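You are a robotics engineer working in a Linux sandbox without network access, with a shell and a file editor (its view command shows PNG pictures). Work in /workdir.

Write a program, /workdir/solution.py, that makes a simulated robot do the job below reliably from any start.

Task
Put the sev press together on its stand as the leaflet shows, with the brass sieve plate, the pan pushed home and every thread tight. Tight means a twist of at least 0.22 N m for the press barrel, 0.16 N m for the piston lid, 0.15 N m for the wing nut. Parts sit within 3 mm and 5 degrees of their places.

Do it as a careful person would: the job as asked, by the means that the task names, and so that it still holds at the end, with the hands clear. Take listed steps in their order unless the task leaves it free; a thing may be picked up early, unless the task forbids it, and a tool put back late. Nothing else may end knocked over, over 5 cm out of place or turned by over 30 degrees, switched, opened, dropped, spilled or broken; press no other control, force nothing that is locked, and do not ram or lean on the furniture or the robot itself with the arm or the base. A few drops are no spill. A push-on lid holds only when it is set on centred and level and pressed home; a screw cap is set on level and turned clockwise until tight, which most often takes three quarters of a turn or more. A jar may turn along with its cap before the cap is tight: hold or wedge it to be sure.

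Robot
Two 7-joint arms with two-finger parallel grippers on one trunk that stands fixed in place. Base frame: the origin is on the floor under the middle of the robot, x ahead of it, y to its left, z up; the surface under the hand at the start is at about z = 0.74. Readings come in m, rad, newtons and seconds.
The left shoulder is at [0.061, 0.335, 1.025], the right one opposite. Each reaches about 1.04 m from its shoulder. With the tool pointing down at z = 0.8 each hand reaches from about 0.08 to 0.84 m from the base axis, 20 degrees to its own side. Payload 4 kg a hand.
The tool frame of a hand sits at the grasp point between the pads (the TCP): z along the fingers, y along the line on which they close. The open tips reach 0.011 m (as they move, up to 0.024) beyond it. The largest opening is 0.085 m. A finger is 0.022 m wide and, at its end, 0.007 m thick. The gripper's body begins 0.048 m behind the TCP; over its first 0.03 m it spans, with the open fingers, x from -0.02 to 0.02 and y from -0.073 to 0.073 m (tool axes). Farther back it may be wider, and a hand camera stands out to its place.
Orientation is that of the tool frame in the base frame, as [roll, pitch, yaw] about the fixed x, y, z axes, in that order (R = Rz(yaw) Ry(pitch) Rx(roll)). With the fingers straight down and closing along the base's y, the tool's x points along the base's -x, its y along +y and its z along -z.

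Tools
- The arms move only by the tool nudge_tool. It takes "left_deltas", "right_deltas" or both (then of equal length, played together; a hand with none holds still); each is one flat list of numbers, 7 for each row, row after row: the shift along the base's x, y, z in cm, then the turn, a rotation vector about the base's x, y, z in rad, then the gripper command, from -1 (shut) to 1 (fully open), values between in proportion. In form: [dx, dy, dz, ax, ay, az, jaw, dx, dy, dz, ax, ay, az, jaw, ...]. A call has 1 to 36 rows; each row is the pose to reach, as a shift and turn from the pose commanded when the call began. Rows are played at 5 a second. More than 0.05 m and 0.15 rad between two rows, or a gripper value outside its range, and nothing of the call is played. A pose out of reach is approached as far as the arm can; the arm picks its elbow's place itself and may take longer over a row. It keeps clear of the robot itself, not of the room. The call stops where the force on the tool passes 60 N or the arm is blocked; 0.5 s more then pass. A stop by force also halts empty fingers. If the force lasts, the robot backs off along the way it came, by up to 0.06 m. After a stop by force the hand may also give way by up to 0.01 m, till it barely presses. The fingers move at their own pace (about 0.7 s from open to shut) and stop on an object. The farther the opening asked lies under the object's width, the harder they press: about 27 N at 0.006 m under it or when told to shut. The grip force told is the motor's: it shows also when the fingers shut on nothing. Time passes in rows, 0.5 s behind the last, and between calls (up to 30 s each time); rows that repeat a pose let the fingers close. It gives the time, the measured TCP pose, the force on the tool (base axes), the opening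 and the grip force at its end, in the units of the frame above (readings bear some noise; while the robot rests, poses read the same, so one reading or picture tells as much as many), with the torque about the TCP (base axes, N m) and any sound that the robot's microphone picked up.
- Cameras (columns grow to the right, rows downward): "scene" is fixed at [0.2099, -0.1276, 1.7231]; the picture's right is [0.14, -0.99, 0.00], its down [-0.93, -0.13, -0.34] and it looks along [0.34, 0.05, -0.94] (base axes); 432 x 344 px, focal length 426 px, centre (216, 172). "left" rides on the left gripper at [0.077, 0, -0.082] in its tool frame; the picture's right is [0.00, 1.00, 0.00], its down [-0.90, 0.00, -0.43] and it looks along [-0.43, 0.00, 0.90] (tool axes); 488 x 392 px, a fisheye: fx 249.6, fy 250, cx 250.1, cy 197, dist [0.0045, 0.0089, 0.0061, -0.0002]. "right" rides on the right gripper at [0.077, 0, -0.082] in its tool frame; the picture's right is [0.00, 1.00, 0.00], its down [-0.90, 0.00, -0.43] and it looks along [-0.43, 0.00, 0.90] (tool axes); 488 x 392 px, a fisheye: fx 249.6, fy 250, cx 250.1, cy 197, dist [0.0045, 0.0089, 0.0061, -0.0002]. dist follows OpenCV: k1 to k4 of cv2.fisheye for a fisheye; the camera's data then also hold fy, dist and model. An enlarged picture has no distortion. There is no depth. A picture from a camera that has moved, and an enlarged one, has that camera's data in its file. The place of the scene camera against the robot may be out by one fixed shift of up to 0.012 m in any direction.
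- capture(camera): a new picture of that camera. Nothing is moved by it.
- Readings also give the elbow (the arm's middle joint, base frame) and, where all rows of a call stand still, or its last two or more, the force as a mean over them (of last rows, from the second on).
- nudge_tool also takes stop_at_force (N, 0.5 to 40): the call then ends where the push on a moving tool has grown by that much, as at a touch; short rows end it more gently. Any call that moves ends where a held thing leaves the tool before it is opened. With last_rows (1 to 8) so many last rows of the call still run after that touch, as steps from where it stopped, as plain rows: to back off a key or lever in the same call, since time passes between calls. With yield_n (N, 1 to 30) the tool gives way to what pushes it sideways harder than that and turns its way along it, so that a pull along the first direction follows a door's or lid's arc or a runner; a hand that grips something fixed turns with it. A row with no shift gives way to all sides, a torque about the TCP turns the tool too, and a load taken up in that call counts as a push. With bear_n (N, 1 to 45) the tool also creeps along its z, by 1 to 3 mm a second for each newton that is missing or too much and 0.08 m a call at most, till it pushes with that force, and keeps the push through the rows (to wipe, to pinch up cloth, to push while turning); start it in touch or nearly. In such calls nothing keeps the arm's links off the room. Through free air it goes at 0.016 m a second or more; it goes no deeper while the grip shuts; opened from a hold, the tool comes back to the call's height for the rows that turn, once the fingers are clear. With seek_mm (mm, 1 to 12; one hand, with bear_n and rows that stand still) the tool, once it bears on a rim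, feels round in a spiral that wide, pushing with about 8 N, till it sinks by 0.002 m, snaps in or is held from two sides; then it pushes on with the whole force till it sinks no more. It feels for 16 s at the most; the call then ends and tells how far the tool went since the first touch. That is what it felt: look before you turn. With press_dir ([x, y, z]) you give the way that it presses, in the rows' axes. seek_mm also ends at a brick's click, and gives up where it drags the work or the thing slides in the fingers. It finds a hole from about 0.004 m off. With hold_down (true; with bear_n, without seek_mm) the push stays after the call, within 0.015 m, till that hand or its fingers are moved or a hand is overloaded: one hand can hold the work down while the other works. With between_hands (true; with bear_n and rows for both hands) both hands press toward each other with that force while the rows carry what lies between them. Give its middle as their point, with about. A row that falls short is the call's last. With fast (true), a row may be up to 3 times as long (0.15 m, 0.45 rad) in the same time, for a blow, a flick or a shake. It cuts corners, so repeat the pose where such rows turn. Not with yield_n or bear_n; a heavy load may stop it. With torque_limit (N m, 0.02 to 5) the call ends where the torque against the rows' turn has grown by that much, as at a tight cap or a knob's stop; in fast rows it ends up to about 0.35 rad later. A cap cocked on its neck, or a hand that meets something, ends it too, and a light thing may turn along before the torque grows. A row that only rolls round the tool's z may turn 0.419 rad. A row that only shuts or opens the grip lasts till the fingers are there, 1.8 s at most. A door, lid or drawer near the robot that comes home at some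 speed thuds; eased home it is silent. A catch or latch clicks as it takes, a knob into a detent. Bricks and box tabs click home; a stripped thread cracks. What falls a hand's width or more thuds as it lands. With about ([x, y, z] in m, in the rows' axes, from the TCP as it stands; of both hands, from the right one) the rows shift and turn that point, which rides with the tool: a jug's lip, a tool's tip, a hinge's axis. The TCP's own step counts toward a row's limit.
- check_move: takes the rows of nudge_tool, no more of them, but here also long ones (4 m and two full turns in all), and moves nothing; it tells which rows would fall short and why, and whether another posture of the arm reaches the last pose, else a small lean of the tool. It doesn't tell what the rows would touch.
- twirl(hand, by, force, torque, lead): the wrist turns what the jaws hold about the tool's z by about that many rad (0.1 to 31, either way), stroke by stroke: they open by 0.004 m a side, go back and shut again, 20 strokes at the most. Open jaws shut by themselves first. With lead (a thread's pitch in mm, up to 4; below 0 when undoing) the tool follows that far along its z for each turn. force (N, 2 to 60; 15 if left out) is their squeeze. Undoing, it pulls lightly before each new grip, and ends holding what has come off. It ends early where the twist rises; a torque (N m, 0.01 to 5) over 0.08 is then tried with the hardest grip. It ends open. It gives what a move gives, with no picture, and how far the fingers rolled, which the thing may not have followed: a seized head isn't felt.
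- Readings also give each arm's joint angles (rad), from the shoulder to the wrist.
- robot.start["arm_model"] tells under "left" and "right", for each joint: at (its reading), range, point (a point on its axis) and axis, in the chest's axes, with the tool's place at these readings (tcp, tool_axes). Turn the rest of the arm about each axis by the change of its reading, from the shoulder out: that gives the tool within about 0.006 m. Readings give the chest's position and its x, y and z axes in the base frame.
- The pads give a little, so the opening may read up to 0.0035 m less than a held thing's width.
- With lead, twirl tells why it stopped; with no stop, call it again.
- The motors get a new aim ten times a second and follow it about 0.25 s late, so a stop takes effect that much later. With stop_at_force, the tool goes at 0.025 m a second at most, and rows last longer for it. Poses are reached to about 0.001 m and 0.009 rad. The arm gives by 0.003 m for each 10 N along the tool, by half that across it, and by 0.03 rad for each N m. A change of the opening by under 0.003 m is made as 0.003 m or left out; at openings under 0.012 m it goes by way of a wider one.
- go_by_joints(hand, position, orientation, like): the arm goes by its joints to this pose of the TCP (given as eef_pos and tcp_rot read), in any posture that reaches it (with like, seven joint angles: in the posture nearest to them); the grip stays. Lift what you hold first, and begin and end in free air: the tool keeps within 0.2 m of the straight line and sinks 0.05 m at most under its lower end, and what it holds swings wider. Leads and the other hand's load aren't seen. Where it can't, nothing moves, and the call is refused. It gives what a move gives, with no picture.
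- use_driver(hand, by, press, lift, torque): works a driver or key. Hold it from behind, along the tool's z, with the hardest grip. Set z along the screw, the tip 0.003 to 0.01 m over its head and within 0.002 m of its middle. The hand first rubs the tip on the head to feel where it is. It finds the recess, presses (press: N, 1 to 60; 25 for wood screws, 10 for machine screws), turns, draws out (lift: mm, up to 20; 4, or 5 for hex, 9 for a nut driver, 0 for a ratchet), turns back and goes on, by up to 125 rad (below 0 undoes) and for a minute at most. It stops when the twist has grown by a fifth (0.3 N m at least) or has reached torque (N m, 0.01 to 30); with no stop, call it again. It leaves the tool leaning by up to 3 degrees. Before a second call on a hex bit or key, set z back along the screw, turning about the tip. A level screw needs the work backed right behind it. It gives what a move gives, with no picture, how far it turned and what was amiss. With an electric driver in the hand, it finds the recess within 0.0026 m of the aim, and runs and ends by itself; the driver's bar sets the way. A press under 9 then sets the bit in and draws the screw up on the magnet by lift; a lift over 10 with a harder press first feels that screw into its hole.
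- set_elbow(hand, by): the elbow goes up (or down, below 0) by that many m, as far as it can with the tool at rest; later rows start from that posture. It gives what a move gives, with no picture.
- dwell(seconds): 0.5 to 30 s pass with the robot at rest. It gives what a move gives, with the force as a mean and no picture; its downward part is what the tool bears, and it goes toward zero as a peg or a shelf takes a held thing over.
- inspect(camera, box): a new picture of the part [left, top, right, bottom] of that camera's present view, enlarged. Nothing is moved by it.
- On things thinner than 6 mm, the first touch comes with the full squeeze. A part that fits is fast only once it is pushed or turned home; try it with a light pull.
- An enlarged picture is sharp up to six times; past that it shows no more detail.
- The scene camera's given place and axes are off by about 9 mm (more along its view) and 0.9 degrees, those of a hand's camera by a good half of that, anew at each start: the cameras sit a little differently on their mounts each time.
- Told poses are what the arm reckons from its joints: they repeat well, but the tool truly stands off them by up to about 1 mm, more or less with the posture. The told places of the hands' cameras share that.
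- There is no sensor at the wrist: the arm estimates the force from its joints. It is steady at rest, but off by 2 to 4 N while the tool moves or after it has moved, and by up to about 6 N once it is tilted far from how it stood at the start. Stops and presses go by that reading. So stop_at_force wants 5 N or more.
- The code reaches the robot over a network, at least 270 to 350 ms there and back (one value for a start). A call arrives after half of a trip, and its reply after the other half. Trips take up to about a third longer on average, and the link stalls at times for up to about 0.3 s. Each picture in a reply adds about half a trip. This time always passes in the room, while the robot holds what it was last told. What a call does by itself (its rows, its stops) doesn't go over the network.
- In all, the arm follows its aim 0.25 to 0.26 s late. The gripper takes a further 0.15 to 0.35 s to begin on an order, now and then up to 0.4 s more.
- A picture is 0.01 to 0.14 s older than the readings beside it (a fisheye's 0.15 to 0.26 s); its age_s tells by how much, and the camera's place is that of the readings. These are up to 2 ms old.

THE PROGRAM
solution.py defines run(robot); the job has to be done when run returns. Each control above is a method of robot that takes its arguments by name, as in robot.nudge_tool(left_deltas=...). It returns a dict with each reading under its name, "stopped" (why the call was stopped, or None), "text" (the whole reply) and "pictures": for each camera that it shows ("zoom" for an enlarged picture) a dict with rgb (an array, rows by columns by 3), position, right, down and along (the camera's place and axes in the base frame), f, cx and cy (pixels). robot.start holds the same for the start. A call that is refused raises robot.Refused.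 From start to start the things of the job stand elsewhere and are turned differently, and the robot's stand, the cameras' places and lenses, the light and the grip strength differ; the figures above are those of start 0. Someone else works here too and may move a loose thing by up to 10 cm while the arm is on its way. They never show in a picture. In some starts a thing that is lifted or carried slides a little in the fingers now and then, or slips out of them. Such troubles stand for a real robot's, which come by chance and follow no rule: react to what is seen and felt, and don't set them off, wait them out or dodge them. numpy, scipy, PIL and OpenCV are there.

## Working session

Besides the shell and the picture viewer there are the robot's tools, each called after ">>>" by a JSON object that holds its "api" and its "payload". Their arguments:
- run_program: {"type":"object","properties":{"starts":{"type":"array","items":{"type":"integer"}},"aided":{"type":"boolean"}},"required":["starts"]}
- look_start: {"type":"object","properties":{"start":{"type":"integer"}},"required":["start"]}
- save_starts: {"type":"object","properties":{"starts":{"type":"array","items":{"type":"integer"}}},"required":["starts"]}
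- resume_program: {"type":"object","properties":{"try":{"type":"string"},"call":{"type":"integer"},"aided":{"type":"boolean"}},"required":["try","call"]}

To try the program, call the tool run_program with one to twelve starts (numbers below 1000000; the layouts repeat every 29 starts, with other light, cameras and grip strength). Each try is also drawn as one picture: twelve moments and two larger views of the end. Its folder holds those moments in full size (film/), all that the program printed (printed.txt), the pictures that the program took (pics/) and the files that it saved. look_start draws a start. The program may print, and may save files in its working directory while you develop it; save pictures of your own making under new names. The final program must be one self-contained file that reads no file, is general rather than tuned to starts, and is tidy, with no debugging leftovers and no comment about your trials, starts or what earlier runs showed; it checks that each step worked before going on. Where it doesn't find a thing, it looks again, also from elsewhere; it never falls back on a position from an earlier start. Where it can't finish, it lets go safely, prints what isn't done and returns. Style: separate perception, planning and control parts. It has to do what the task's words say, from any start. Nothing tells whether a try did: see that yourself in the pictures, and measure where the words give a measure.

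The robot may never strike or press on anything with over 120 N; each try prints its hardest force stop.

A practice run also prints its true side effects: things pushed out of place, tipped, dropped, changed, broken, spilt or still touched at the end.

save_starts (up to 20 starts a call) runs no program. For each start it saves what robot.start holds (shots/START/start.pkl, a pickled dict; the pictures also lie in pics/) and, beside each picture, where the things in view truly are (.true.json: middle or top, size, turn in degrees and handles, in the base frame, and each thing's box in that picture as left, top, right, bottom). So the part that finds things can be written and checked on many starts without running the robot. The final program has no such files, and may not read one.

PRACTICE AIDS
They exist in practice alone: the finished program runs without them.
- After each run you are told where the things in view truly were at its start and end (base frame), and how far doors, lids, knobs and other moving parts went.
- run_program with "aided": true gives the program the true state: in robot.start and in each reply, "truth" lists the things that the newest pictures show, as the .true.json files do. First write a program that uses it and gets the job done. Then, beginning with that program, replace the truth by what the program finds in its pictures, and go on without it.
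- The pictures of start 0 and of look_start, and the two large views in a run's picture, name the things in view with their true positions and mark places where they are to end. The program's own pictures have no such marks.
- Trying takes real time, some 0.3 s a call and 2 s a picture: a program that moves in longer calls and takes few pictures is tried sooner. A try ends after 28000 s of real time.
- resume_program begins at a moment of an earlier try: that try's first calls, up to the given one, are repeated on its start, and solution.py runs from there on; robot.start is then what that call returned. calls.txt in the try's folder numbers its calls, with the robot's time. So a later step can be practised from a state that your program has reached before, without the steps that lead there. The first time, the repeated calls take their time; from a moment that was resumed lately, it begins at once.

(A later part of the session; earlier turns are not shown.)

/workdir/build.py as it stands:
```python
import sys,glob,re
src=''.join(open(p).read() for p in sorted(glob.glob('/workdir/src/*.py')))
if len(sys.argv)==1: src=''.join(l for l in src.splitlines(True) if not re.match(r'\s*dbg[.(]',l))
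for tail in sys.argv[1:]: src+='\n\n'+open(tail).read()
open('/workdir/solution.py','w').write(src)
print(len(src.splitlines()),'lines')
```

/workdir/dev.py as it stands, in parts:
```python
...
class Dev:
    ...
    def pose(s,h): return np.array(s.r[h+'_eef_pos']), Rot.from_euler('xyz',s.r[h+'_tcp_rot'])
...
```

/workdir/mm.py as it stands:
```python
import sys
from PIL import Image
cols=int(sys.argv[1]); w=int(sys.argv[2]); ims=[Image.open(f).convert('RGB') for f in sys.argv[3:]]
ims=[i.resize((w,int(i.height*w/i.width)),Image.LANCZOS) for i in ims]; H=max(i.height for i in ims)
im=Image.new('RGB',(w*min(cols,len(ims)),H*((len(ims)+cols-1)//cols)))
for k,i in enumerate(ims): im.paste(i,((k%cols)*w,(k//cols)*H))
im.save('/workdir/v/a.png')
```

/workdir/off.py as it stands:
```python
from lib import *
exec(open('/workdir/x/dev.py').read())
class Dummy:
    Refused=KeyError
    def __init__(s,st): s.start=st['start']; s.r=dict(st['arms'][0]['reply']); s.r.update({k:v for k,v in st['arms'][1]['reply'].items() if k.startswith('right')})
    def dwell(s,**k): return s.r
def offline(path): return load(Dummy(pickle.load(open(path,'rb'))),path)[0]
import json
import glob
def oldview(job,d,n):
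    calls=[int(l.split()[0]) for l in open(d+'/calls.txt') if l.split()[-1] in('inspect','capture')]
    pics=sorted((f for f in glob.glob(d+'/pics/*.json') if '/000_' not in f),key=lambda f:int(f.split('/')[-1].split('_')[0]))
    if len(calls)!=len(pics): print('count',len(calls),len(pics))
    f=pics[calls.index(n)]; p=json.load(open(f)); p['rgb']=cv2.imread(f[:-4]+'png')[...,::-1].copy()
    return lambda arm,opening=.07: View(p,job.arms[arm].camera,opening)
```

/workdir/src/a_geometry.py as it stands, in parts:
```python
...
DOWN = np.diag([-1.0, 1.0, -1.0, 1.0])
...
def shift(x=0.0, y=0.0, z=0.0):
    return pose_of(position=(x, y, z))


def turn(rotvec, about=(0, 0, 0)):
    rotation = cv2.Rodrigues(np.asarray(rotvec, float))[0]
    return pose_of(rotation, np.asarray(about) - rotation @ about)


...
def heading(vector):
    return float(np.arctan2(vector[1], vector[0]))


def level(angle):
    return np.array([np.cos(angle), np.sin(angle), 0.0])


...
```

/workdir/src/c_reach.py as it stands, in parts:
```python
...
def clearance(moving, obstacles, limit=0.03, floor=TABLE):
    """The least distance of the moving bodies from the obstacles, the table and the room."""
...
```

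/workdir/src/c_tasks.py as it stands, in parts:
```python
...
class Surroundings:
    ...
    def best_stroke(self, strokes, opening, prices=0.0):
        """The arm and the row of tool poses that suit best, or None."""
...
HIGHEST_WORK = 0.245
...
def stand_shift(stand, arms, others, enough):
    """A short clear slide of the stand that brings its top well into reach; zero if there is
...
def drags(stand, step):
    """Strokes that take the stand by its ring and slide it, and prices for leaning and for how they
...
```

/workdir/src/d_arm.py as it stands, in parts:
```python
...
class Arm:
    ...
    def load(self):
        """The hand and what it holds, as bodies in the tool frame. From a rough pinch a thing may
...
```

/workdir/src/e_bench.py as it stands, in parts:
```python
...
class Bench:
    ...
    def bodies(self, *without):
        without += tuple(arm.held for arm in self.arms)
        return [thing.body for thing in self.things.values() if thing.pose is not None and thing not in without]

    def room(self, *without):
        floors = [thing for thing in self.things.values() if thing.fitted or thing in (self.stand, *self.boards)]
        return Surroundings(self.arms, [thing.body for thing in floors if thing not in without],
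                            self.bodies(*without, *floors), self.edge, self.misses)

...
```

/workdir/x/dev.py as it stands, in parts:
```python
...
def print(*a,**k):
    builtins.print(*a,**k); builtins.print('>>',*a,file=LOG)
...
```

View /workdir/runs/070_start108/film.png

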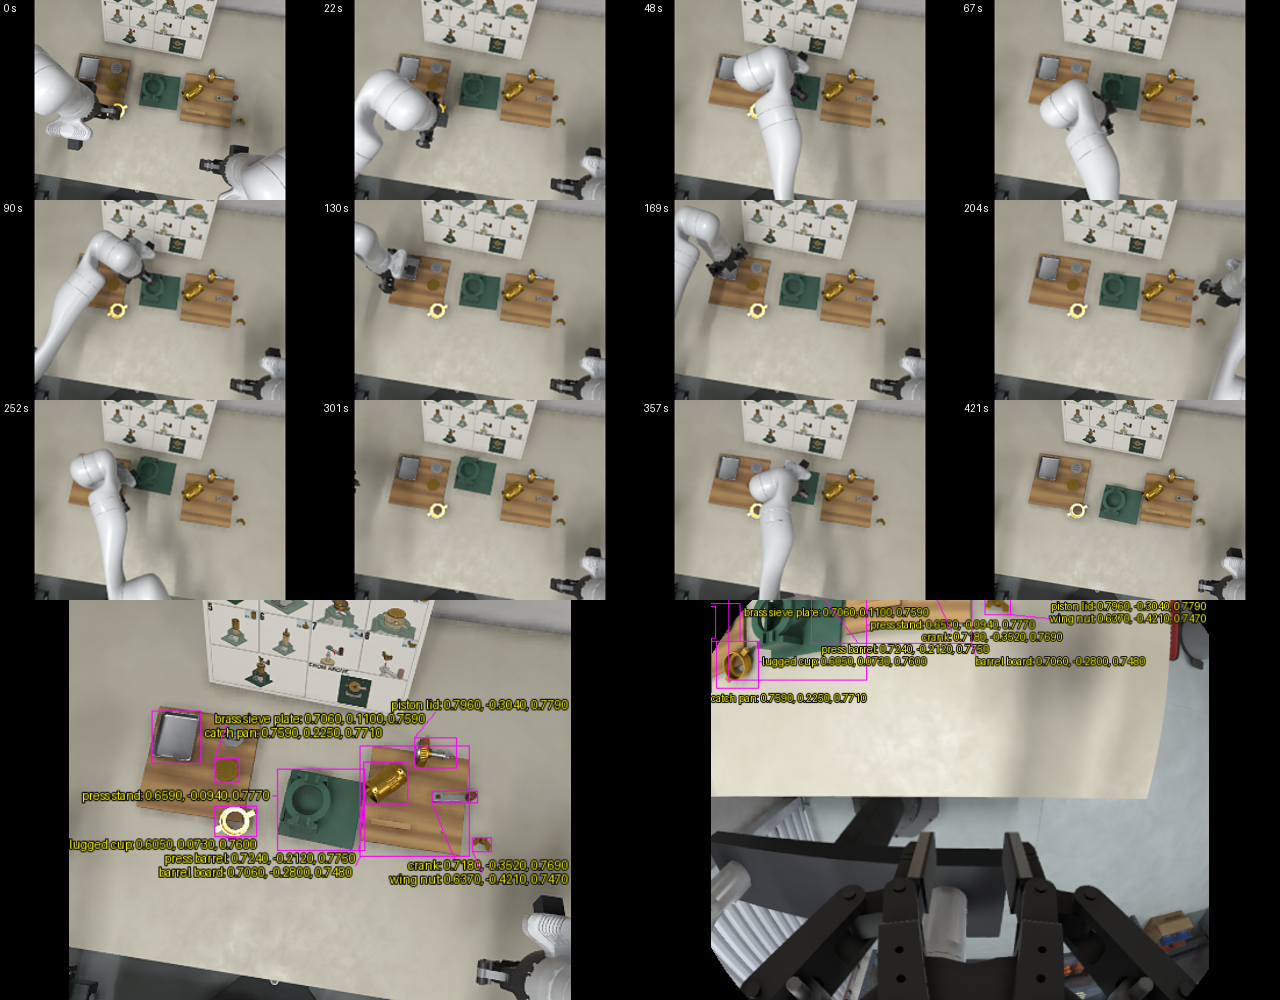

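```bash
cd /workdir && grep -h -l "Looking for the stand" runs/*/printed.txt | head -20; grep "MOVED" runs/*/log.txt | awk '{print $1,$3,$4,$5,$6,$7,$8,$9}' | cut -c6-110 | grep -i stand | head -50
```

```text
runs/043_start10/printed.txt
runs/043_start11/printed.txt
runs/047_start56/printed.txt
runs/052_start85/printed.txt
runs/053_start103/printed.txt
runs/068_start108/printed.txt
runs/068_start115/printed.txt
028_start9/log.txt:95 press stand [-31. -2. 0.] yaw -84.00
041_start9/log.txt:98 press stand [-31. -2. 0.] yaw -84.00
042_start10/log.txt:64 press stand [98. -1. 0.] yaw 89.00
042_start11/log.txt:98 press stand [-35. -7. 0.] yaw -78.00
042_start2/log.txt:106 press stand [-14. 1. 0.] yaw -112.00
042_start7/log.txt:91 press stand [-38. -14. 0.] yaw -14.00
042_start9/log.txt:96 press stand [-31. -2. 0.] yaw -84.00
043_start10/log.txt:73 press stand [ 59. -22. 0.] yaw
043_start11/log.txt:60 press stand [-49. -27. 0.] yaw -78.00
043_start13/log.txt:98 press stand [-15. -2. 0.] yaw -113.00
043_start14/log.txt:96 press stand [-14. 1. 0.] yaw 120.00
043_start16/log.txt:105 press stand [-22. -1. 0.] yaw -92.00
043_start18/log.txt:96 press stand [-16. -3. 0.] yaw -22.00
044_start17/log.txt:105 press stand [-22. 3. 0.] yaw 100.00
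044_start19/log.txt:103 press stand [-15. -3. 0.] yaw 8.00
044_start21/log.txt:92 press stand [-43. -8. 0.] yaw 1.00
044_start22/log.txt:95 press stand [-11. 1. 0.] yaw -95.00
044_start24/log.txt:95 press stand [-15. 1. 0.] yaw -97.00
044_start25/log.txt:97 press stand [-43. -3. 0.] yaw -83.00
047_start17/log.txt:96 press stand [-23. 3. 0.] yaw 100.00
047_start22/log.txt:94 press stand [-12. 1. 0.] yaw -95.00
047_start55/log.txt:92 press stand [-14. 1. 0.] yaw 171.00
047_start56/log.txt:68 press stand [-60. -1. 0.] yaw 104.00
047_start56/log.txt:69 press stand [-33. -3. 0.] yaw 102.00
047_start57/log.txt:97 press stand [-13. 2. 0.] yaw -90.00
052_start36/log.txt:104 press stand [-42. -16. 0.] yaw -14.00
052_start50/log.txt:92 press stand [-43. -8. 0.] yaw 1.00
052_start85/log.txt:68 press stand [ 79. -14. 0.] yaw
052_start85/log.txt:118 press stand [-15. 0. 0.] yaw 106.00
052_start86/log.txt:95 press stand [-16. 2. 0.] yaw -90.00
052_start86/log.txt:124 press stand [15. 2. 0.] yaw -89.00
069_start108/log.txt:92 press stand [-42. -10. 0.] yaw 1.00
070_start108/log.txt:125 press stand [-39. -18. 0.] yaw -3.00
070_start108/log.txt:135 press stand [-42. -21. 0.] yaw -2.00
070_start108/log.txt:145 press stand [-35. -2. 0.] yaw -3.00
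```

```bash
cd /workdir && python build.py x/dev.py >/dev/null; cat > t27.py <<'E'
from off import *
import re,sys,multiprocessing as mp
stock={}
for f in sorted(glob.glob('/workdir/runs/0[4-6]*/log.txt')):
    for l in open(f):
        m=re.match(r'(\d+) == stock',l)
        if m: stock[int(f.split('start')[1].split('/')[0])%29]=f[:-7]+m[1]+'.pkl'; break
def one(lay):
    job=offline(stock[lay]); st=job.stand; p0=st.pose.copy(); rng=np.random.default_rng(lay); res=[]
    def slack(): return max(a.kinematics.slack(shift(*(st.pose[:3,3]+HIGHEST_WORK*Z))@DOWN,any_roll=True) for a in job.arms)
    n=0
    for _ in range(200):
        d=rng.uniform(.04,.1)*level(rng.uniform(-np.pi,np.pi)); st.pose=shift(*d)@p0@turn(Z*rng.uniform(-.3,.3))
        if clearance([st.body],job.bodies(st),floor=0)<.005: continue
        n+=1; start=st.pose.copy(); out=[]
        for k in range(4):
            step=stand_shift(st,job.arms,job.bodies(st),-0.001 if k else 0.012)
            if not step.any(): break
            s,p=drags(st.pose,step); b=job.room(st).best_stroke(s,.036,p)
            if b is None: out.append('X'); break
            out.append('d'); st.pose=shift(*step*.9)@st.pose
        if slack()<-.002 or 'X' in out: res.append(f"{lay} {start[:2,3].round(3)} {np.degrees(heading(start[:,0])):.0f} {''.join(out)} -> {st.pose[:2,3].round(3)} slack {slack():.3f}")
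        if n>=25: break
    return n,res
with mp.Pool(8) as p: R=p.map(one,sorted(stock))
print(len(stock),sum(r[0] for r in R),sum(len(r[1]) for r in R))
for n,res in R:
    for r in res[:4]: print(r)
E
nproc; time python t27.py
```

```text
2
29 668 0
real	0m24.726s
user	0m46.229s
sys	0m0.298s
```

```bash
cd /workdir && python build.py && python lint.py; cp solution.py final_071.py; rm -rf bak_071; cp -r src bak_071; diff final_068.py solution.py
```

```text
2510 lines
1494a1495
> DRAG_LEANS = (0, 0.3, -0.3, 0.55, -0.55)
1555c1556,1557
<     """Strokes that take the stand by its ring and slide it, and prices for how they would twist it."""
---
>     """Strokes that take the stand by its ring and slide it, and prices for leaning and for how they
>     would twist it."""
1557,1560c1559,1563
<     for angle, flip in itertools.product(np.radians((0, 25, -25, 180, 155, -155)), (1, -1)):
<         tool = stand @ shift(*(0.0362 * level(angle) + 0.076 * Z)) @ turn(Z * (angle + flip * np.pi / 2)) @ DOWN
<         strokes.append([shift(z=0.04) @ tool, tool, shift(*step) @ tool])
<         prices.append(20 * abs(np.cross(tool[:3, 3] - apply(stand, 0.02 * X), unit(step))[2]))
---
>     for angle, lean, flip in itertools.product(np.radians((0, 25, -25, 180, 155, -155)), DRAG_LEANS, (1, -1)):
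>         hold = stand @ shift(*((0.0362 - 0.002 * abs(lean)) * level(angle) + 0.061 * Z)) @ turn(Z * angle)
>         tool = hold @ turn(X * lean) @ turn(Z * flip * np.pi / 2) @ DOWN @ shift(z=-0.015 - 0.005 * abs(lean))
>         strokes.append([tool @ shift(z=-0.04), tool, shift(*step) @ tool])
>         prices.append(20 * abs(np.cross(hold[:3, 3] - apply(stand, 0.02 * X), unit(step))[2]) + 3 * abs(lean))
```

>>> {"api": "run_program", "payload": {"starts": [116,117,118,119,120,121,122,123], "aided": false}}

```text
start 116: the program ran to its end; ended at 2380 s after 847 calls; force stops 0; side effects: none; picture: runs/071_start116/film.png
truly, at the start (base frame, m): press stand middle [0.583, -0.035, 0.777], turned -85.0 degrees; catch pan middle [0.666, 0.234, 0.771], turned -95.0 degrees; lugged cup middle [0.514, 0.175, 0.762], turned -169.0 degrees; brass sieve plate middle [0.603, 0.124, 0.759], turned -95.0 degrees; crank middle [0.507, -0.415, 0.759], turned -22.0 degrees; press barrel middle [0.593, -0.174, 0.775], turned 136.0 degrees; piston lid middle [0.672, -0.327, 0.779], turned -161.0 degrees; wing nut middle [0.605, -0.317, 0.757], turned -98.0 degrees; barrel board middle [0.602, -0.274, 0.748], turned -87.0 degrees; steel slot plate middle [0.678, 0.118, 0.759], turned -95.0 degrees; cup and plate board middle [0.619, 0.183, 0.749], turned -95.0 degrees; press leaflet middle [0.873, -0.041, 0.873], turned -92.0 degrees
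truly, at the end (base frame, m): press stand middle [0.583, -0.035, 0.777], turned -85.0 degrees; catch pan middle [0.6, -0.033, 0.769], turned -85.0 degrees; lugged cup middle [0.61, -0.032, 0.808], turned -85.0 degrees; crank middle [0.626, -0.006, 0.941], turned 57.0 degrees; press barrel middle [0.61, -0.032, 0.844], turned -65.0 degrees; piston lid middle [0.61, -0.032, 0.904], turned 59.0 degrees; wing nut middle [0.61, -0.032, 0.944], turned -82.0 degrees; barrel board middle [0.602, -0.274, 0.748], turned -87.0 degrees; cup and plate board middle [0.619, 0.183, 0.749], turned -95.0 degrees
Looking for the pan.
Trouble: the right arm was stopped: stopped in row 7 (right hand): the held thing left the tool; the commanded pose is now the measured one.
Trouble: the left arm was stopped: stopped in row 20 (left hand): the held thing left the tool; the commanded pose is now the measured one.
Looking for the wing nut.
Putting the wing nut aside.
Trouble: the right arm was stopped: stopped in row 1 (right hand): the held thing left the tool; the commanded pose is now the measured one.
Putting the wing nut aside.
Trouble: the right arm was stopped: stopped in row 2 (right hand): the held thing left the tool; the commanded pose is now the measured one.
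The press is assembled.

start 117: the program ran to its end; ended at 1781 s after 607 calls; force stops 0; side effects: none; picture: runs/071_start117/film.png
truly, at the start (base frame, m): press stand middle [0.652, -0.059, 0.777], turned 17.0 degrees; catch pan middle [0.659, 0.225, 0.771], turned -90.0 degrees; lugged cup middle [0.536, 0.232, 0.762], turned -46.0 degrees; brass sieve plate middle [0.606, 0.11, 0.759], turned -90.0 degrees; crank middle [0.541, -0.258, 0.776], turned 42.0 degrees; press barrel middle [0.705, -0.235, 0.775], turned -179.0 degrees; piston lid middle [0.703, -0.357, 0.779], turned -32.0 degrees; wing nut middle [0.559, -0.402, 0.747], turned 93.0 degrees; cup and plate board middle [0.616, 0.17, 0.749], turned -90.0 degrees; steel slot plate middle [0.681, 0.11, 0.759], turned -90.0 degrees; barrel board middle [0.606, -0.28, 0.748], turned -90.0 degrees; press leaflet middle [0.905, 0.044, 0.873], turned -89.0 degrees
truly, at the end (base frame, m): press stand middle [0.652, -0.059, 0.777], turned 17.0 degrees; catch pan middle [0.647, -0.042, 0.769], turned 17.0 degrees; lugged cup middle [0.643, -0.033, 0.808], turned 16.0 degrees; crank middle [0.619, -0.051, 0.941], turned -144.0 degrees; press barrel middle [0.643, -0.033, 0.844], turned 81.0 degrees; piston lid middle [0.643, -0.033, 0.904], turned 127.0 degrees; wing nut middle [0.643, -0.033, 0.944], turned -23.0 degrees; barrel board middle [0.606, -0.28, 0.748], turned -90.0 degrees; cup and plate board middle [0.616, 0.17, 0.749], turned -90.0 degrees
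Looking for the lid.
Putting the wing nut aside.
The press is assembled.

start 118: the program ran to its end; ended at 1960 s after 700 calls; force stops 0; side effects: none; picture: runs/071_start118/film.png
truly, at the start (base frame, m): press stand middle [0.642, 0.049, 0.777], turned -112.0 degrees; catch pan middle [0.786, 0.332, 0.771], turned -153.0 degrees; lugged cup middle [0.621, 0.334, 0.762], turned 42.0 degrees; brass sieve plate middle [0.706, 0.21, 0.759], turned -90.0 degrees; crank middle [0.614, -0.137, 0.758], turned 154.0 degrees; press barrel middle [0.697, -0.102, 0.775], turned -161.0 degrees; piston lid middle [0.81, -0.252, 0.779], turned -77.0 degrees; wing nut middle [0.622, -0.324, 0.747], turned 25.0 degrees; cup and plate board middle [0.716, 0.27, 0.749], turned -90.0 degrees; barrel board middle [0.706, -0.18, 0.748], turned -90.0 degrees; steel slot plate middle [0.781, 0.21, 0.759], turned -90.0 degrees
truly, at the end (base frame, m): press stand middle [0.627, 0.051, 0.777], turned -112.0 degrees; catch pan middle [0.643, 0.044, 0.769], turned -112.0 degrees; lugged cup middle [0.652, 0.041, 0.808], turned -113.0 degrees; crank middle [0.664, 0.069, 0.941], turned 68.0 degrees; press barrel middle [0.652, 0.041, 0.844], turned -71.0 degrees; piston lid middle [0.652, 0.041, 0.904], turned 69.0 degrees; wing nut middle [0.652, 0.041, 0.944], turned -145.0 degrees; cup and plate board middle [0.716, 0.27, 0.749], turned -90.0 degrees
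Trouble: the left arm was stopped: stopped in row 17 (left hand): the held thing left the tool; the commanded pose is now the measured one.
Putting the crank aside.
The press is assembled.

start 119: the program ran to its end; ended at 2198 s after 781 calls; force stops 0; side effects: none; picture: runs/071_start119/film.png
truly, at the start (base frame, m): press stand middle [0.642, 0.105, 0.777], turned -13.0 degrees; catch pan middle [0.759, 0.375, 0.771], turned -90.0 degrees; lugged cup middle [0.61, 0.3, 0.762], turned 62.0 degrees; brass sieve plate middle [0.706, 0.26, 0.759], turned -90.0 degrees; crank middle [0.651, -0.263, 0.764], turned -90.0 degrees; press barrel middle [0.76, -0.046, 0.775], turned -133.0 degrees; piston lid middle [0.725, -0.177, 0.779], turned -127.0 degrees; wing nut middle [0.613, -0.269, 0.747], turned -54.0 degrees; cup and plate board middle [0.716, 0.32, 0.749], turned -90.0 degrees; barrel board middle [0.706, -0.13, 0.748], turned -90.0 degrees; steel slot plate middle [0.781, 0.26, 0.759], turned -90.0 degrees
truly, at the end (base frame, m): press stand middle [0.586, 0.121, 0.777], turned -13.0 degrees; catch pan middle [0.59, 0.138, 0.769], turned -13.0 degrees; lugged cup middle [0.592, 0.148, 0.808], turned -14.0 degrees; crank middle [0.562, 0.151, 0.941], turned 174.0 degrees; press barrel middle [0.592, 0.148, 0.844], turned -162.0 degrees; piston lid middle [0.592, 0.148, 0.904], turned -96.0 degrees; wing nut middle [0.592, 0.148, 0.944], turned -156.0 degrees; cup and plate board middle [0.716, 0.32, 0.749], turned -90.0 degrees
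Looking for the lid.
Trouble: the right arm was stopped: stopped in row 11 (right hand): the held thing left the tool; the commanded pose is now the measured one.
Looking for the crank.
Trouble: the right arm was stopped: stopped in row 25 (right hand): the held thing left the tool; the commanded pose is now the measured one.
Looking for the wing nut.
Trouble: the right arm was stopped: stopped in row 9 (right hand): the held thing left the tool; the commanded pose is now the measured one.
Looking for the wing nut.
Trouble: the wing nut was not found.
Looking for the wing nut.
The press is assembled.

start 120: the program ran to its end; ended at 2585 s after 929 calls; force stops 0; side effects: none; picture: runs/071_start120/film.png
truly, at the start (base frame, m): press stand middle [0.671, 0.031, 0.777], turned 92.0 degrees; catch pan middle [0.659, 0.325, 0.771], turned -90.0 degrees; lugged cup middle [0.519, 0.218, 0.762], turned -73.0 degrees; brass sieve plate middle [0.606, 0.21, 0.759], turned -90.0 degrees; crank middle [0.579, -0.202, 0.769], turned -79.0 degrees; press barrel middle [0.575, -0.116, 0.775], turned 13.0 degrees; piston lid middle [0.768, -0.226, 0.759], turned 100.0 degrees; wing nut middle [0.586, -0.31, 0.747], turned 133.0 degrees; barrel board middle [0.591, -0.186, 0.748], turned -84.0 degrees; cup and plate board middle [0.616, 0.27, 0.749], turned -90.0 degrees; steel slot plate middle [0.681, 0.21, 0.759], turned -90.0 degrees
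truly, at the end (base frame, m): press stand middle [0.671, 0.032, 0.777], turned 92.0 degrees; catch pan middle [0.653, 0.031, 0.769], turned 92.0 degrees; lugged cup middle [0.644, 0.032, 0.808], turned -89.0 degrees; crank middle [0.622, 0.011, 0.941], turned -136.0 degrees; press barrel middle [0.644, 0.032, 0.844], turned -99.0 degrees; piston lid middle [0.644, 0.032, 0.904], turned -45.0 degrees; wing nut middle [0.643, 0.032, 0.944], turned -161.0 degrees; cup and plate board middle [0.616, 0.27, 0.749], turned -90.0 degrees; barrel board middle [0.591, -0.186, 0.748], turned -84.0 degrees; steel slot plate middle [0.681, 0.21, 0.759], turned -90.0 degrees
Trouble: the barrel has turned in the fingers.
Putting the wing nut aside.
Trouble: the right arm was stopped: stopped in row 2 (right hand): the held thing left the tool; the commanded pose is now the measured one.
Looking for the wing nut.
Trouble: the wing nut has turned in the fingers.
Trouble: the left arm was stopped: stopped in row 15 (left hand): the held thing left the tool; the commanded pose is now the measured one.
Setting the press upright.
Looking for the wing nut.
Putting the wing nut aside.
Trouble: the left arm was stopped: stopped in row 6 (left hand): the held thing left the tool; the commanded pose is now the measured one.
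Trouble: the wing nut has turned in the fingers.
Setting the press upright.
The press is assembled.

start 121: the program ran to its end; ended at 2125 s after 785 calls; force stops 0; side effects: none; picture: runs/071_start121/film.png
truly, at the start (base frame, m): press stand middle [0.586, -0.045, 0.777], turned -102.0 degrees; catch pan middle [0.661, 0.233, 0.771], turned -92.0 degrees; lugged cup middle [0.549, 0.221, 0.762], turned -92.0 degrees; brass sieve plate middle [0.604, 0.119, 0.759], turned -92.0 degrees; crank middle [0.461, -0.341, 0.759], turned 52.0 degrees; press barrel middle [0.62, -0.191, 0.775], turned -74.0 degrees; piston lid middle [0.721, -0.308, 0.779], turned -43.0 degrees; wing nut middle [0.568, -0.314, 0.757], turned 73.0 degrees; barrel board middle [0.606, -0.28, 0.748], turned -90.0 degrees; steel slot plate middle [0.679, 0.117, 0.759], turned -92.0 degrees; cup and plate board middle [0.616, 0.179, 0.749], turned -92.0 degrees; press leaflet middle [0.894, -0.048, 0.873], turned -88.0 degrees
truly, at the end (base frame, m): press stand middle [0.586, -0.045, 0.777], turned -102.0 degrees; catch pan middle [0.603, -0.05, 0.769], turned -102.0 degrees; lugged cup middle [0.613, -0.05, 0.808], turned -103.0 degrees; crank middle [0.614, -0.08, 0.941], turned -89.0 degrees; press barrel middle [0.613, -0.05, 0.844], turned -26.0 degrees; piston lid middle [0.613, -0.05, 0.904], turned 92.0 degrees; wing nut middle [0.613, -0.05, 0.944], turned 33.0 degrees; barrel board middle [0.606, -0.28, 0.748], turned -90.0 degrees; cup and plate board middle [0.616, 0.179, 0.749], turned -92.0 degrees
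Trouble: the left arm fell short.
Trouble: the left arm fell short.
Trouble while letting go: nudge_tool was refused: row 1 steps farther than a row can; nothing moved.
Trouble: the left arm fell short.
Trouble: the left arm fell short.
Trouble while letting go: nudge_tool was refused: row 1 steps farther than a row can; nothing moved.
Trouble: the left arm fell short.
Trouble: the left arm fell short.
Trouble while letting go: nudge_tool was refused: row 1 steps farther than a row can; nothing moved.
Trouble: the left arm fell short.
Trouble: the left arm fell short.
Trouble while letting go: nudge_tool was refused: row 1 steps farther than a row can; nothing moved.
Trouble: the left arm fell short.
Trouble: the left arm fell short.
Trouble while letting go: nudge_tool was refused: row 1 steps farther than a row can; nothing moved.
Trouble: the left arm fell short.
Trouble: the left arm was stopped: stopped in row 16 (left hand): the arm was blocked; the commanded pose is now the measured one.
Trouble: the left arm fell short.
Trouble: the left arm fell short.
Trouble: the left arm fell short.
Trouble: the left arm fell short.
Trouble: the left arm fell short.
Trouble: the left arm fell short.
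Trouble: the left arm fell short.
Trouble: the left arm fell short.
Trouble: the left arm fell short.
Trouble: the left arm fell short.
Looking for the lid.
Trouble: the left arm fell short.
The press is assembled.

start 122: the program ran to its end; ended at 1713 s after 586 calls; force stops 0; side effects: none; picture: runs/071_start122/film.png
truly, at the start (base frame, m): press stand middle [0.561, 0.063, 0.777], turned 81.0 degrees; catch pan middle [0.66, 0.329, 0.771], turned -92.0 degrees; lugged cup middle [0.514, 0.272, 0.762], turned 56.0 degrees; brass sieve plate middle [0.602, 0.216, 0.759], turned -92.0 degrees; crank middle [0.534, -0.15, 0.774], turned 158.0 degrees; press barrel middle [0.674, -0.08, 0.775], turned -18.0 degrees; piston lid middle [0.653, -0.228, 0.79], turned -93.0 degrees; wing nut middle [0.499, -0.26, 0.749], turned 162.0 degrees; cup and plate board middle [0.614, 0.276, 0.749], turned -92.0 degrees; steel slot plate middle [0.676, 0.213, 0.759], turned -92.0 degrees; barrel board middle [0.611, -0.176, 0.748], turned -93.0 degrees
truly, at the end (base frame, m): press stand middle [0.561, 0.063, 0.777], turned 81.0 degrees; catch pan middle [0.544, 0.065, 0.769], turned 81.0 degrees; lugged cup middle [0.534, 0.066, 0.808], turned -100.0 degrees; crank middle [0.523, 0.095, 0.941], turned 111.0 degrees; press barrel middle [0.534, 0.066, 0.844], turned 81.0 degrees; piston lid middle [0.534, 0.066, 0.904], turned -68.0 degrees; wing nut middle [0.534, 0.066, 0.944], turned 17.0 degrees; cup and plate board middle [0.614, 0.276, 0.749], turned -92.0 degrees; barrel board middle [0.611, -0.176, 0.748], turned -93.0 degrees; steel slot plate middle [0.677, 0.213, 0.759], turned -92.0 degrees
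Trouble: the left arm was stopped: stopped in row 4 (left hand): the held thing left the tool; the commanded pose is now the measured one.
Putting the wing nut aside.
The press is assembled.

start 123: the program ran to its end; ended at 1928 s after 643 calls; force stops 0; side effects: none; picture: runs/071_start123/film.png
truly, at the start (base frame, m): press stand middle [0.697, -0.065, 0.777], turned -14.0 degrees; catch pan middle [0.719, 0.216, 0.771], turned -121.0 degrees; lugged cup middle [0.597, 0.219, 0.762], turned -93.0 degrees; brass sieve plate middle [0.65, 0.116, 0.759], turned -93.0 degrees; crank middle [0.555, -0.263, 0.77], turned -164.0 degrees; press barrel middle [0.662, -0.209, 0.775], turned -149.0 degrees; piston lid middle [0.744, -0.326, 0.779], turned -7.0 degrees; wing nut middle [0.63, -0.361, 0.757], turned -73.0 degrees; barrel board middle [0.656, -0.28, 0.748], turned -90.0 degrees; cup and plate board middle [0.663, 0.175, 0.749], turned -93.0 degrees; steel slot plate middle [0.725, 0.112, 0.759], turned -93.0 degrees
truly, at the end (base frame, m): press stand middle [0.656, -0.076, 0.777], turned -15.0 degrees; catch pan middle [0.66, -0.059, 0.769], turned -15.0 degrees; lugged cup middle [0.662, -0.049, 0.808], turned 164.0 degrees; crank middle [0.686, -0.068, 0.941], turned -38.0 degrees; press barrel middle [0.662, -0.049, 0.844], turned 76.0 degrees; piston lid middle [0.662, -0.049, 0.904], turned 143.0 degrees; wing nut middle [0.662, -0.049, 0.944], turned 37.0 degrees; barrel board middle [0.656, -0.28, 0.748], turned -90.0 degrees; cup and plate board middle [0.663, 0.175, 0.749], turned -93.0 degrees
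Putting the barrel aside.
Trouble: the cup has turned in the fingers.
Trouble: the cup is not home.
The press is assembled.
```

```bash
cd /workdir; cmp solution.py final_071.py; ls runs/071_start121 runs/071_start121/film; awk '{printf "%s:%s:%s ", $1,$2,substr($4,1,4); if (NR%12==0) print ""}' runs/071_start121/calls.txt | sed -n 22,50p
```

```text
runs/071_start121:
calls.txt
film
film.png
pics
printed.txt
solution.py

runs/071_start121/film:
00_0s.png
01_50s.png
02_101s.png
03_194s.png
04_308s.png
05_495s.png
06_712s.png
07_1116s.png
08_1314s.png
09_1552s.png
10_1912s.png
11_2125s.png
253:773.0:nudg 254:774.5:nudg 255:774.9:insp 256:779.1:nudg 257:779.4:insp 258:784.1:nudg 259:787.2:nudg 260:787.6:insp 261:790.9:nudg 262:791.3:insp 263:795.2:nudg 264:795.6:insp 
265:802.0:nudg 266:805.4:nudg 267:805.8:capt 268:807.1:nudg 269:807.4:insp 270:813.1:nudg 271:814.8:nudg 272:816.8:nudg 273:821.3:nudg 274:822.8:set_ 275:826.2:nudg 276:826.6:insp 
277:832.7:nudg 278:834.1:nudg 279:836.2:nudg 280:837.7:nudg 281:838.1:insp 282:843.9:nudg 283:844.2:insp 284:852.4:nudg 285:854.0:nudg 286:857.7:nudg 287:859.7:set_ 288:861.4:nudg 
289:862.7:set_ 290:863.0:capt 291:864.3:nudg 292:865.6:set_ 293:866.0:insp 294:871.8:nudg 295:874.1:nudg 296:876.2:nudg 297:878.0:set_ 298:883.0:nudg 299:885.1:set_ 300:887.9:nudg 
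301:889.0:nudg 302:891.2:nudg 303:893.2:nudg 304:894.3:nudg 305:896.6:nudg 306:898.1:nudg 307:899.1:nudg 308:901.4:nudg 309:903.0:nudg 310:904.1:nudg 311:906.6:nudg 312:909.2:nudg 
313:910.2:nudg 314:912.5:nudg 315:913.8:nudg 316:914.9:nudg 317:917.6:nudg 318:919.2:nudg 319:920.3:nudg 320:922.6:nudg 321:924.4:nudg 322:925.4:nudg 323:928.3:nudg 324:930.0:nudg 
325:931.1:nudg 326:933.4:nudg 327:934.6:nudg 328:935.8:nudg 329:939.1:nudg 330:940.9:nudg 331:942.0:nudg 332:944.2:nudg 333:948.4:nudg 334:954.4:nudg 335:955.9:nudg 336:958.0:nudg 
337:961.1:nudg 338:962.1:nudg 339:963.7:nudg 340:966.2:nudg 341:967.5:nudg 342:969.0:nudg 343:970.1:nudg 344:971.2:nudg 345:972.9:nudg 346:974.1:nudg 347:975.2:nudg 348:976.8:nudg 
349:977.9:nudg 350:979.0:nudg 351:980.4:nudg 352:982.4:nudg 353:984.2:set_ 354:984.7:insp 355:990.1:nudg 356:992.2:set_ 357:992.6:insp 358:995.4:nudg 359:997.0:set_ 360:997.4:insp 
361:1002.1:nudg 362:1003.2:nudg 363:1004.5:nudg 364:1006.8:nudg 365:1008.0:nudg 366:1009.4:nudg 367:1011.1:nudg 368:1014.0:set_ 369:1014.5:insp 370:1020.0:nudg 371:1021.6:set_ 372:1022.1:insp 
373:1024.9:nudg 374:1026.3:set_ 375:1026.7:insp 376:1032.6:nudg 377:1033.7:nudg 378:1035.0:nudg 379:1036.7:nudg 380:1039.5:set_ 381:1039.9:insp 382:1044.7:nudg 383:1046.7:set_ 384:1047.1:insp 
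385:1049.2:nudg 386:1050.6:set_ 387:1051.0:insp 388:1056.4:nudg 389:1057.7:set_ 390:1059.1:nudg 391:1060.3:nudg 392:1061.6:nudg 393:1063.5:nudg 394:1066.5:set_ 395:1066.8:insp 396:1071.7:nudg 
397:1073.7:set_ 398:1074.2:insp 399:1076.2:nudg 400:1077.6:set_ 401:1077.9:insp 402:1083.0:nudg 403:1084.1:nudg 404:1085.3:set_ 405:1086.4:nudg 406:1087.5:nudg 407:1088.7:nudg 408:1090.5:nudg 
409:1093.4:set_ 410:1093.8:insp 411:1098.6:nudg 412:1100.6:set_ 413:1100.9:insp 414:1102.9:nudg 415:1104.3:set_ 416:1104.7:insp 417:1108.8:nudg 418:1110.5:set_ 419:1110.9:insp 420:1114.7:nudg 
421:1116.1:set_ 422:1116.5:insp 423:1122.5:nudg 424:1125.2:set_ 425:1125.6:insp 426:1131.3:nudg 427:1132.9:set_ 428:1133.2:capt 429:1136.1:nudg 430:1137.5:set_ 431:1137.8:capt 432:1142.0:nudg 
433:1143.8:set_ 434:1147.7:nudg 435:1149.3:set_ 436:1149.6:capt 437:1153.1:nudg 438:1153.6:capt 439:1159.2:nudg 440:1159.6:insp 441:1166.3:nudg 442:1170.5:nudg 443:1172.4:set_ 444:1172.7:insp 
445:1182.0:nudg 446:1183.3:nudg 447:1184.8:nudg 448:1187.7:nudg 449:1190.0:set_ 450:1191.9:nudg 451:1193.3:set_ 452:1193.7:capt 453:1194.9:nudg 454:1196.3:set_ 455:1196.7:insp 456:1202.3:nudg 
457:1204.0:nudg 458:1206.3:nudg 459:1208.4:set_ 460:1211.9:nudg 461:1214.2:set_ 462:1217.6:nudg 463:1219.4:set_ 464:1219.8:insp 465:1226.0:nudg 466:1227.5:nudg 467:1229.8:nudg 468:1231.4:nudg 
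469:1233.1:set_ 470:1233.5:insp 471:1238.3:nudg 472:1239.4:nudg 473:1241.5:nudg 474:1243.4:nudg 475:1245.4:set_ 476:1246.0:insp 477:1251.2:nudg 478:1253.3:set_ 479:1253.7:insp 480:1256.4:nudg 
481:1258.0:set_ 482:1258.4:insp 483:1262.4:nudg 484:1264.1:set_ 485:1264.6:insp 486:1267.8:nudg 487:1269.5:set_ 488:1269.9:insp 489:1275.7:nudg 490:1277.8:set_ 491:1278.2:insp 492:1286.9:nudg 
493:1288.7:set_ 494:1290.2:nudg 495:1293.8:nudg 496:1295.3:set_ 497:1297.0:nudg 498:1297.3:capt 499:1298.6:nudg 500:1299.0:insp 501:1304.8:nudg 502:1306.5:nudg 503:1308.6:nudg 504:1313.6:nudg 
505:1318.0:nudg 506:1320.3:set_ 507:1323.7:nudg 508:1324.1:insp 509:1330.2:nudg 510:1331.7:nudg 511:1333.8:nudg 512:1337.1:nudg 513:1337.5:insp 514:1343.3:nudg 515:1344.8:set_ 516:1345.2:insp 
517:1350.4:nudg 518:1352.7:nudg 519:1354.6:set_ 520:1356.5:nudg 521:1356.9:capt 522:1358.2:nudg 523:1358.7:insp 524:1364.4:nudg 525:1366.5:nudg 526:1368.6:nudg 527:1372.2:nudg 528:1372.5:insp 
529:1374.3:nudg 530:1374.7:insp 531:1375.9:nudg 532:1382.7:nudg 533:1384.2:nudg 534:1386.3:nudg 535:1388.0:nudg 536:1388.4:insp 537:1392.9:nudg 538:1394.3:set_ 539:1394.7:insp 540:1396.7:nudg 
541:1400.8:nudg 542:1404.7:nudg 543:1438.5:twir 544:1439.6:nudg 545:1473.6:twir 546:1474.7:nudg 547:1509.3:twir 548:1510.4:nudg 549:1523.0:twir 550:1525.1:nudg 551:1526.7:nudg 552:1527.1:insp 
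553:1531.3:nudg 554:1531.8:insp 555:1535.2:nudg 556:1535.6:insp 557:1541.4:nudg 558:1541.8:insp 559:1548.5:nudg 560:1549.0:insp 561:1551.6:nudg 562:1552.1:insp 563:1556.6:nudg 564:1559.5:nudg 
565:1561.1:set_ 566:1561.5:insp 567:1563.6:nudg 568:1567.9:nudg 569:1569.1:set_ 570:1571.7:nudg 571:1572.8:set_ 572:1573.2:capt 573:1574.5:nudg 574:1575.7:set_ 575:1576.0:insp 576:1581.7:nudg 
577:1583.9:nudg 578:1586.0:nudg 579:1587.2:set_ 580:1592.1:nudg 581:1596.3:nudg 582:1597.8:set_ 583:1599.1:nudg 584:1600.7:set_ 585:1601.2:insp 586:1603.0:nudg 587:1603.4:insp 588:1604.7:nudg 
589:1612.1:nudg 590:1614.9:nudg 591:1616.4:nudg 592:1618.4:nudg 593:1620.2:nudg 594:1620.6:insp 595:1624.7:nudg 596:1625.2:insp 597:1627.8:nudg 598:1628.2:insp 599:1632.0:nudg 600:1633.2:set_ 
```

View /workdir/runs/071_start121/film.png

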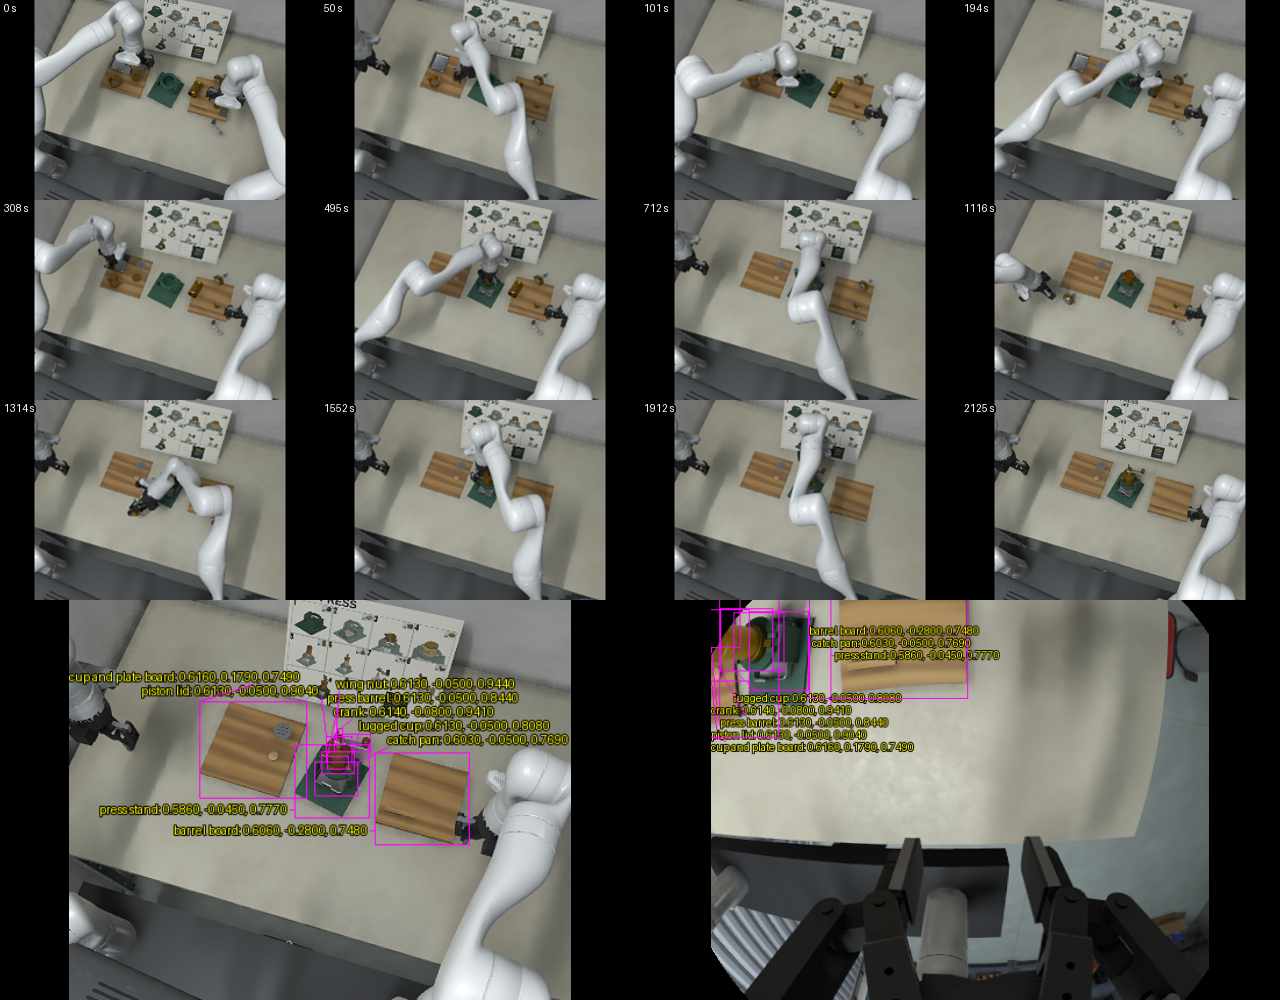

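```bash
cd /workdir && cat > x/r8.py <<'E'
def run(robot):
    s=robot.start
    print(s['text'][:1500])
    print({k:v for k,v in s.items() if k.startswith('left')})
E
python build.py x/dev.py x/r8.py; ls runs/071_start121/pics | sed -n 170,200p | tr '\n' ' '
```

```text
2620 lines
305_zoom.png 308_right.json 308_right.png 310_zoom.json 310_zoom.png 318_zoom.json 318_zoom.png 323_zoom.json 323_zoom.png 325_zoom.json 325_zoom.png 333_left.json 333_left.png 336_zoom.json 336_zoom.png 404_zoom.json 404_zoom.png 407_zoom.json 407_zoom.png 410_zoom.json 410_zoom.png 420_zoom.json 420_zoom.png 423_zoom.json 423_zoom.png 426_zoom.json 426_zoom.png 432_zoom.json 432_zoom.png 435_zoom.json 435_zoom.png 
```

>>> {"api": "resume_program", "payload": {"try": "071_start121", "call": 300}}

```text
start 121: the program ran to its end; ended at 888 s after 0 calls; force stops 0; side effects: press lid is still touched; picture: runs/072_start121/film.png
truly, at the start (base frame, m): press stand middle [0.586, -0.045, 0.777], turned -102.0 degrees; catch pan middle [0.661, 0.233, 0.771], turned -92.0 degrees; lugged cup middle [0.549, 0.221, 0.762], turned -92.0 degrees; brass sieve plate middle [0.604, 0.119, 0.759], turned -92.0 degrees; crank middle [0.461, -0.341, 0.759], turned 52.0 degrees; press barrel middle [0.62, -0.191, 0.775], turned -74.0 degrees; piston lid middle [0.721, -0.308, 0.779], turned -43.0 degrees; wing nut middle [0.568, -0.314, 0.757], turned 73.0 degrees; barrel board middle [0.606, -0.28, 0.748], turned -90.0 degrees; steel slot plate middle [0.679, 0.117, 0.759], turned -92.0 degrees; cup and plate board middle [0.616, 0.179, 0.749], turned -92.0 degrees; press leaflet middle [0.894, -0.048, 0.873], turned -88.0 degrees
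truly, at the end (base frame, m): press stand middle [0.586, -0.045, 0.777], turned -102.0 degrees; catch pan middle [0.603, -0.05, 0.769], turned -102.0 degrees; lugged cup middle [0.613, -0.05, 0.808], turned -102.0 degrees; brass sieve plate middle [0.613, -0.05, 0.805], turned -90.0 degrees; crank middle [0.461, -0.341, 0.759], turned 52.0 degrees; press barrel middle [0.613, -0.05, 0.844], turned -17.0 degrees; piston lid middle [0.408, -0.12, 0.871], turned 157.0 degrees; wing nut middle [0.569, -0.312, 0.757], turned 73.0 degrees; barrel board middle [0.606, -0.28, 0.748], turned -90.0 degrees; steel slot plate middle [0.679, 0.117, 0.759], turned -92.0 degrees; cup and plate board middle [0.616, 0.179, 0.749], turned -92.0 degrees
clock: 887.9
left_eef_pos: [0.4015, -0.1079, 0.8548]
left_tcp_rot: [2.604, -0.607, -1.281]
left_contact_force: [0.7, -0.9, -2.9]
left_ft_torque: [0.34, 0.26, -0.09]
left_opening: 0.0587
left_grasp_force: 40.5
left_joint angles: [0.122, 1.995, -2.402, 1.592, -1.531, -1.689, 3.06]
left_elbow: [0.4441, 0.2992, 0.855]
left hand out of reach, approached as far as the arm can: row 7 (row 7: joint 7 at its end (1 is at the shoulder); short by 0.007 m and 0.105 rad)
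right_eef_pos: [0.4201, -0.3801, 1.0596]
right_tcp_rot: [3.138, 0.002, 0.005]
right_contact_force: [-0.5, 1.3, 1.5]
right_ft_torque: [-0.2, 0.03, 0.07]
right_opening: 0.0742
right_grasp_force: 0.1
right_joint angles: [0.202, 0.136, 0.398, 1.677, -0.051, 1.34, 0.208]
right_elbow: [0.1189, -0.324, 1.4409]
left joints allow a turn about the tool's z of: [0.0, -6.109]
chest position: [-0.0001, 0.0001, 1.0249]
chest axes: [[1.0, 0.0, 0.0], [0.0, 1.0, 0.0], [0.0, 0.0, 1.0]]
{'left_eef_pos': [0.4015, -0.1079, 0.8548], 'left_tcp_rot': [2.604, -0.607, -1.281], 'left_contact_force': [0.7, -0.9, -2.9], 'left_ft_torque': [0.34, 0.26, -0.09], 'left_opening': 0.0587, 'left_grasp_force': 40.5, 'left_joint angles': [0.122, 1.995, -2.402, 1.592, -1.531, -1.689, 3.06], 'left_elbow': [0.4441, 0.2992, 0.855], 'left hand out of reach, approached as far as the arm can': 'row 7 (row 7: joint 7 at its end (1 is at the shoulder); short by 0.007 m and 0.105 rad)', "left joints allow a turn about the tool's z of": [0.0, -6.109]}
```

```bash
cd /workdir; cat > x/r8.py <<'E'
def run(robot):
    s=robot.start
    print({k[5:]:v for k,v in s.items() if k.startswith('left')})
E
python build.py x/dev.py x/r8.py; python mm.py 4 330 runs/071_start121/pics/{323,325}_zoom.png runs/071_start121/pics/333_left.png runs/071_start121/pics/336_zoom.png
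```

```text
2619 lines
```

>>> {"api": "resume_program", "payload": {"try": "071_start121", "call": 286}}

```text
start 121: the program ran to its end; ended at 858 s after 0 calls; force stops 0; side effects: none; picture: runs/073_start121/film.png
truly, at the start (base frame, m): press stand middle [0.586, -0.045, 0.777], turned -102.0 degrees; catch pan middle [0.661, 0.233, 0.771], turned -92.0 degrees; lugged cup middle [0.549, 0.221, 0.762], turned -92.0 degrees; brass sieve plate middle [0.604, 0.119, 0.759], turned -92.0 degrees; crank middle [0.461, -0.341, 0.759], turned 52.0 degrees; press barrel middle [0.62, -0.191, 0.775], turned -74.0 degrees; piston lid middle [0.721, -0.308, 0.779], turned -43.0 degrees; wing nut middle [0.568, -0.314, 0.757], turned 73.0 degrees; barrel board middle [0.606, -0.28, 0.748], turned -90.0 degrees; steel slot plate middle [0.679, 0.117, 0.759], turned -92.0 degrees; cup and plate board middle [0.616, 0.179, 0.749], turned -92.0 degrees; press leaflet middle [0.894, -0.048, 0.873], turned -88.0 degrees
truly, at the end (base frame, m): press stand middle [0.586, -0.045, 0.777], turned -102.0 degrees; catch pan middle [0.603, -0.05, 0.769], turned -102.0 degrees; lugged cup middle [0.613, -0.05, 0.808], turned -102.0 degrees; brass sieve plate middle [0.613, -0.05, 0.805], turned -90.0 degrees; crank middle [0.461, -0.341, 0.759], turned 52.0 degrees; press barrel middle [0.613, -0.05, 0.844], turned -17.0 degrees; piston lid middle [0.398, 0.082, 0.77], turned -30.0 degrees; wing nut middle [0.569, -0.312, 0.757], turned 73.0 degrees; cup and plate board middle [0.616, 0.179, 0.749], turned -92.0 degrees; steel slot plate middle [0.679, 0.117, 0.759], turned -92.0 degrees; barrel board middle [0.606, -0.28, 0.748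], turned -90.0 degrees
{'eef_pos': [0.4045, 0.0942, 0.8286], 'tcp_rot': [3.138, 0.787, 1.044], 'contact_force': [-0.7, -0.7, 1.2], 'ft_torque': [0.45, -0.1, 0.15], 'opening': 0.0815, 'grasp_force': 0.1, 'joint angles': [-0.567, 1.271, -1.25, 1.805, -2.653, -0.876, 1.407], 'elbow': [0.3921, 0.5532, 1.155], "joints allow a turn about the tool's z of": [2.269, -4.712]}
```

```bash
cd /workdir; python - <<'E'
import pickle
s=pickle.load(open('shots/0/start.pkl','rb'))
print(s['arm_model']['left'])
E
```

```text
{'at': [0.25395, 0.33964, -0.38868, 1.29242, 0.12776, 1.53292, 2.51554], 'range': [[-3.05433, 3.05433], [-2.19911, 2.19911], [-3.05433, 3.05433], [0.03491, 2.53073], [-3.05433, 3.05433], [-2.04204, 2.04204], [-3.05433, 3.05433]], 'point': [[0.06, 0.33, -0.1284], [0.0614, 0.3352, 0.0], [0.1308, 0.3238, 0.1984], [0.195, 0.301, 0.3975], [0.3599, 0.1736, 0.3905], [0.4456, 0.1114, 0.3866], [0.4456, 0.1114, 0.2191]], 'axis': [[0.0, 0.0, -1.0], [0.2512, 0.9679, 0.0], [0.3225, -0.0837, 0.9429], [0.5783, 0.806, -0.1263], [0.8092, -0.5864, -0.0374], [0.5869, 0.8097, 0.0011], [0.001, 0.0007, -1.0]], 'slides': [False, False, False, False, False, False, False], 'tcp': [0.4458, 0.1114, 0.0771], 'tool_axes': [[-1.0, 0.0012, -0.001], [0.0012, 1.0, 0.0007], [0.001, 0.0007, -1.0]]}
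```

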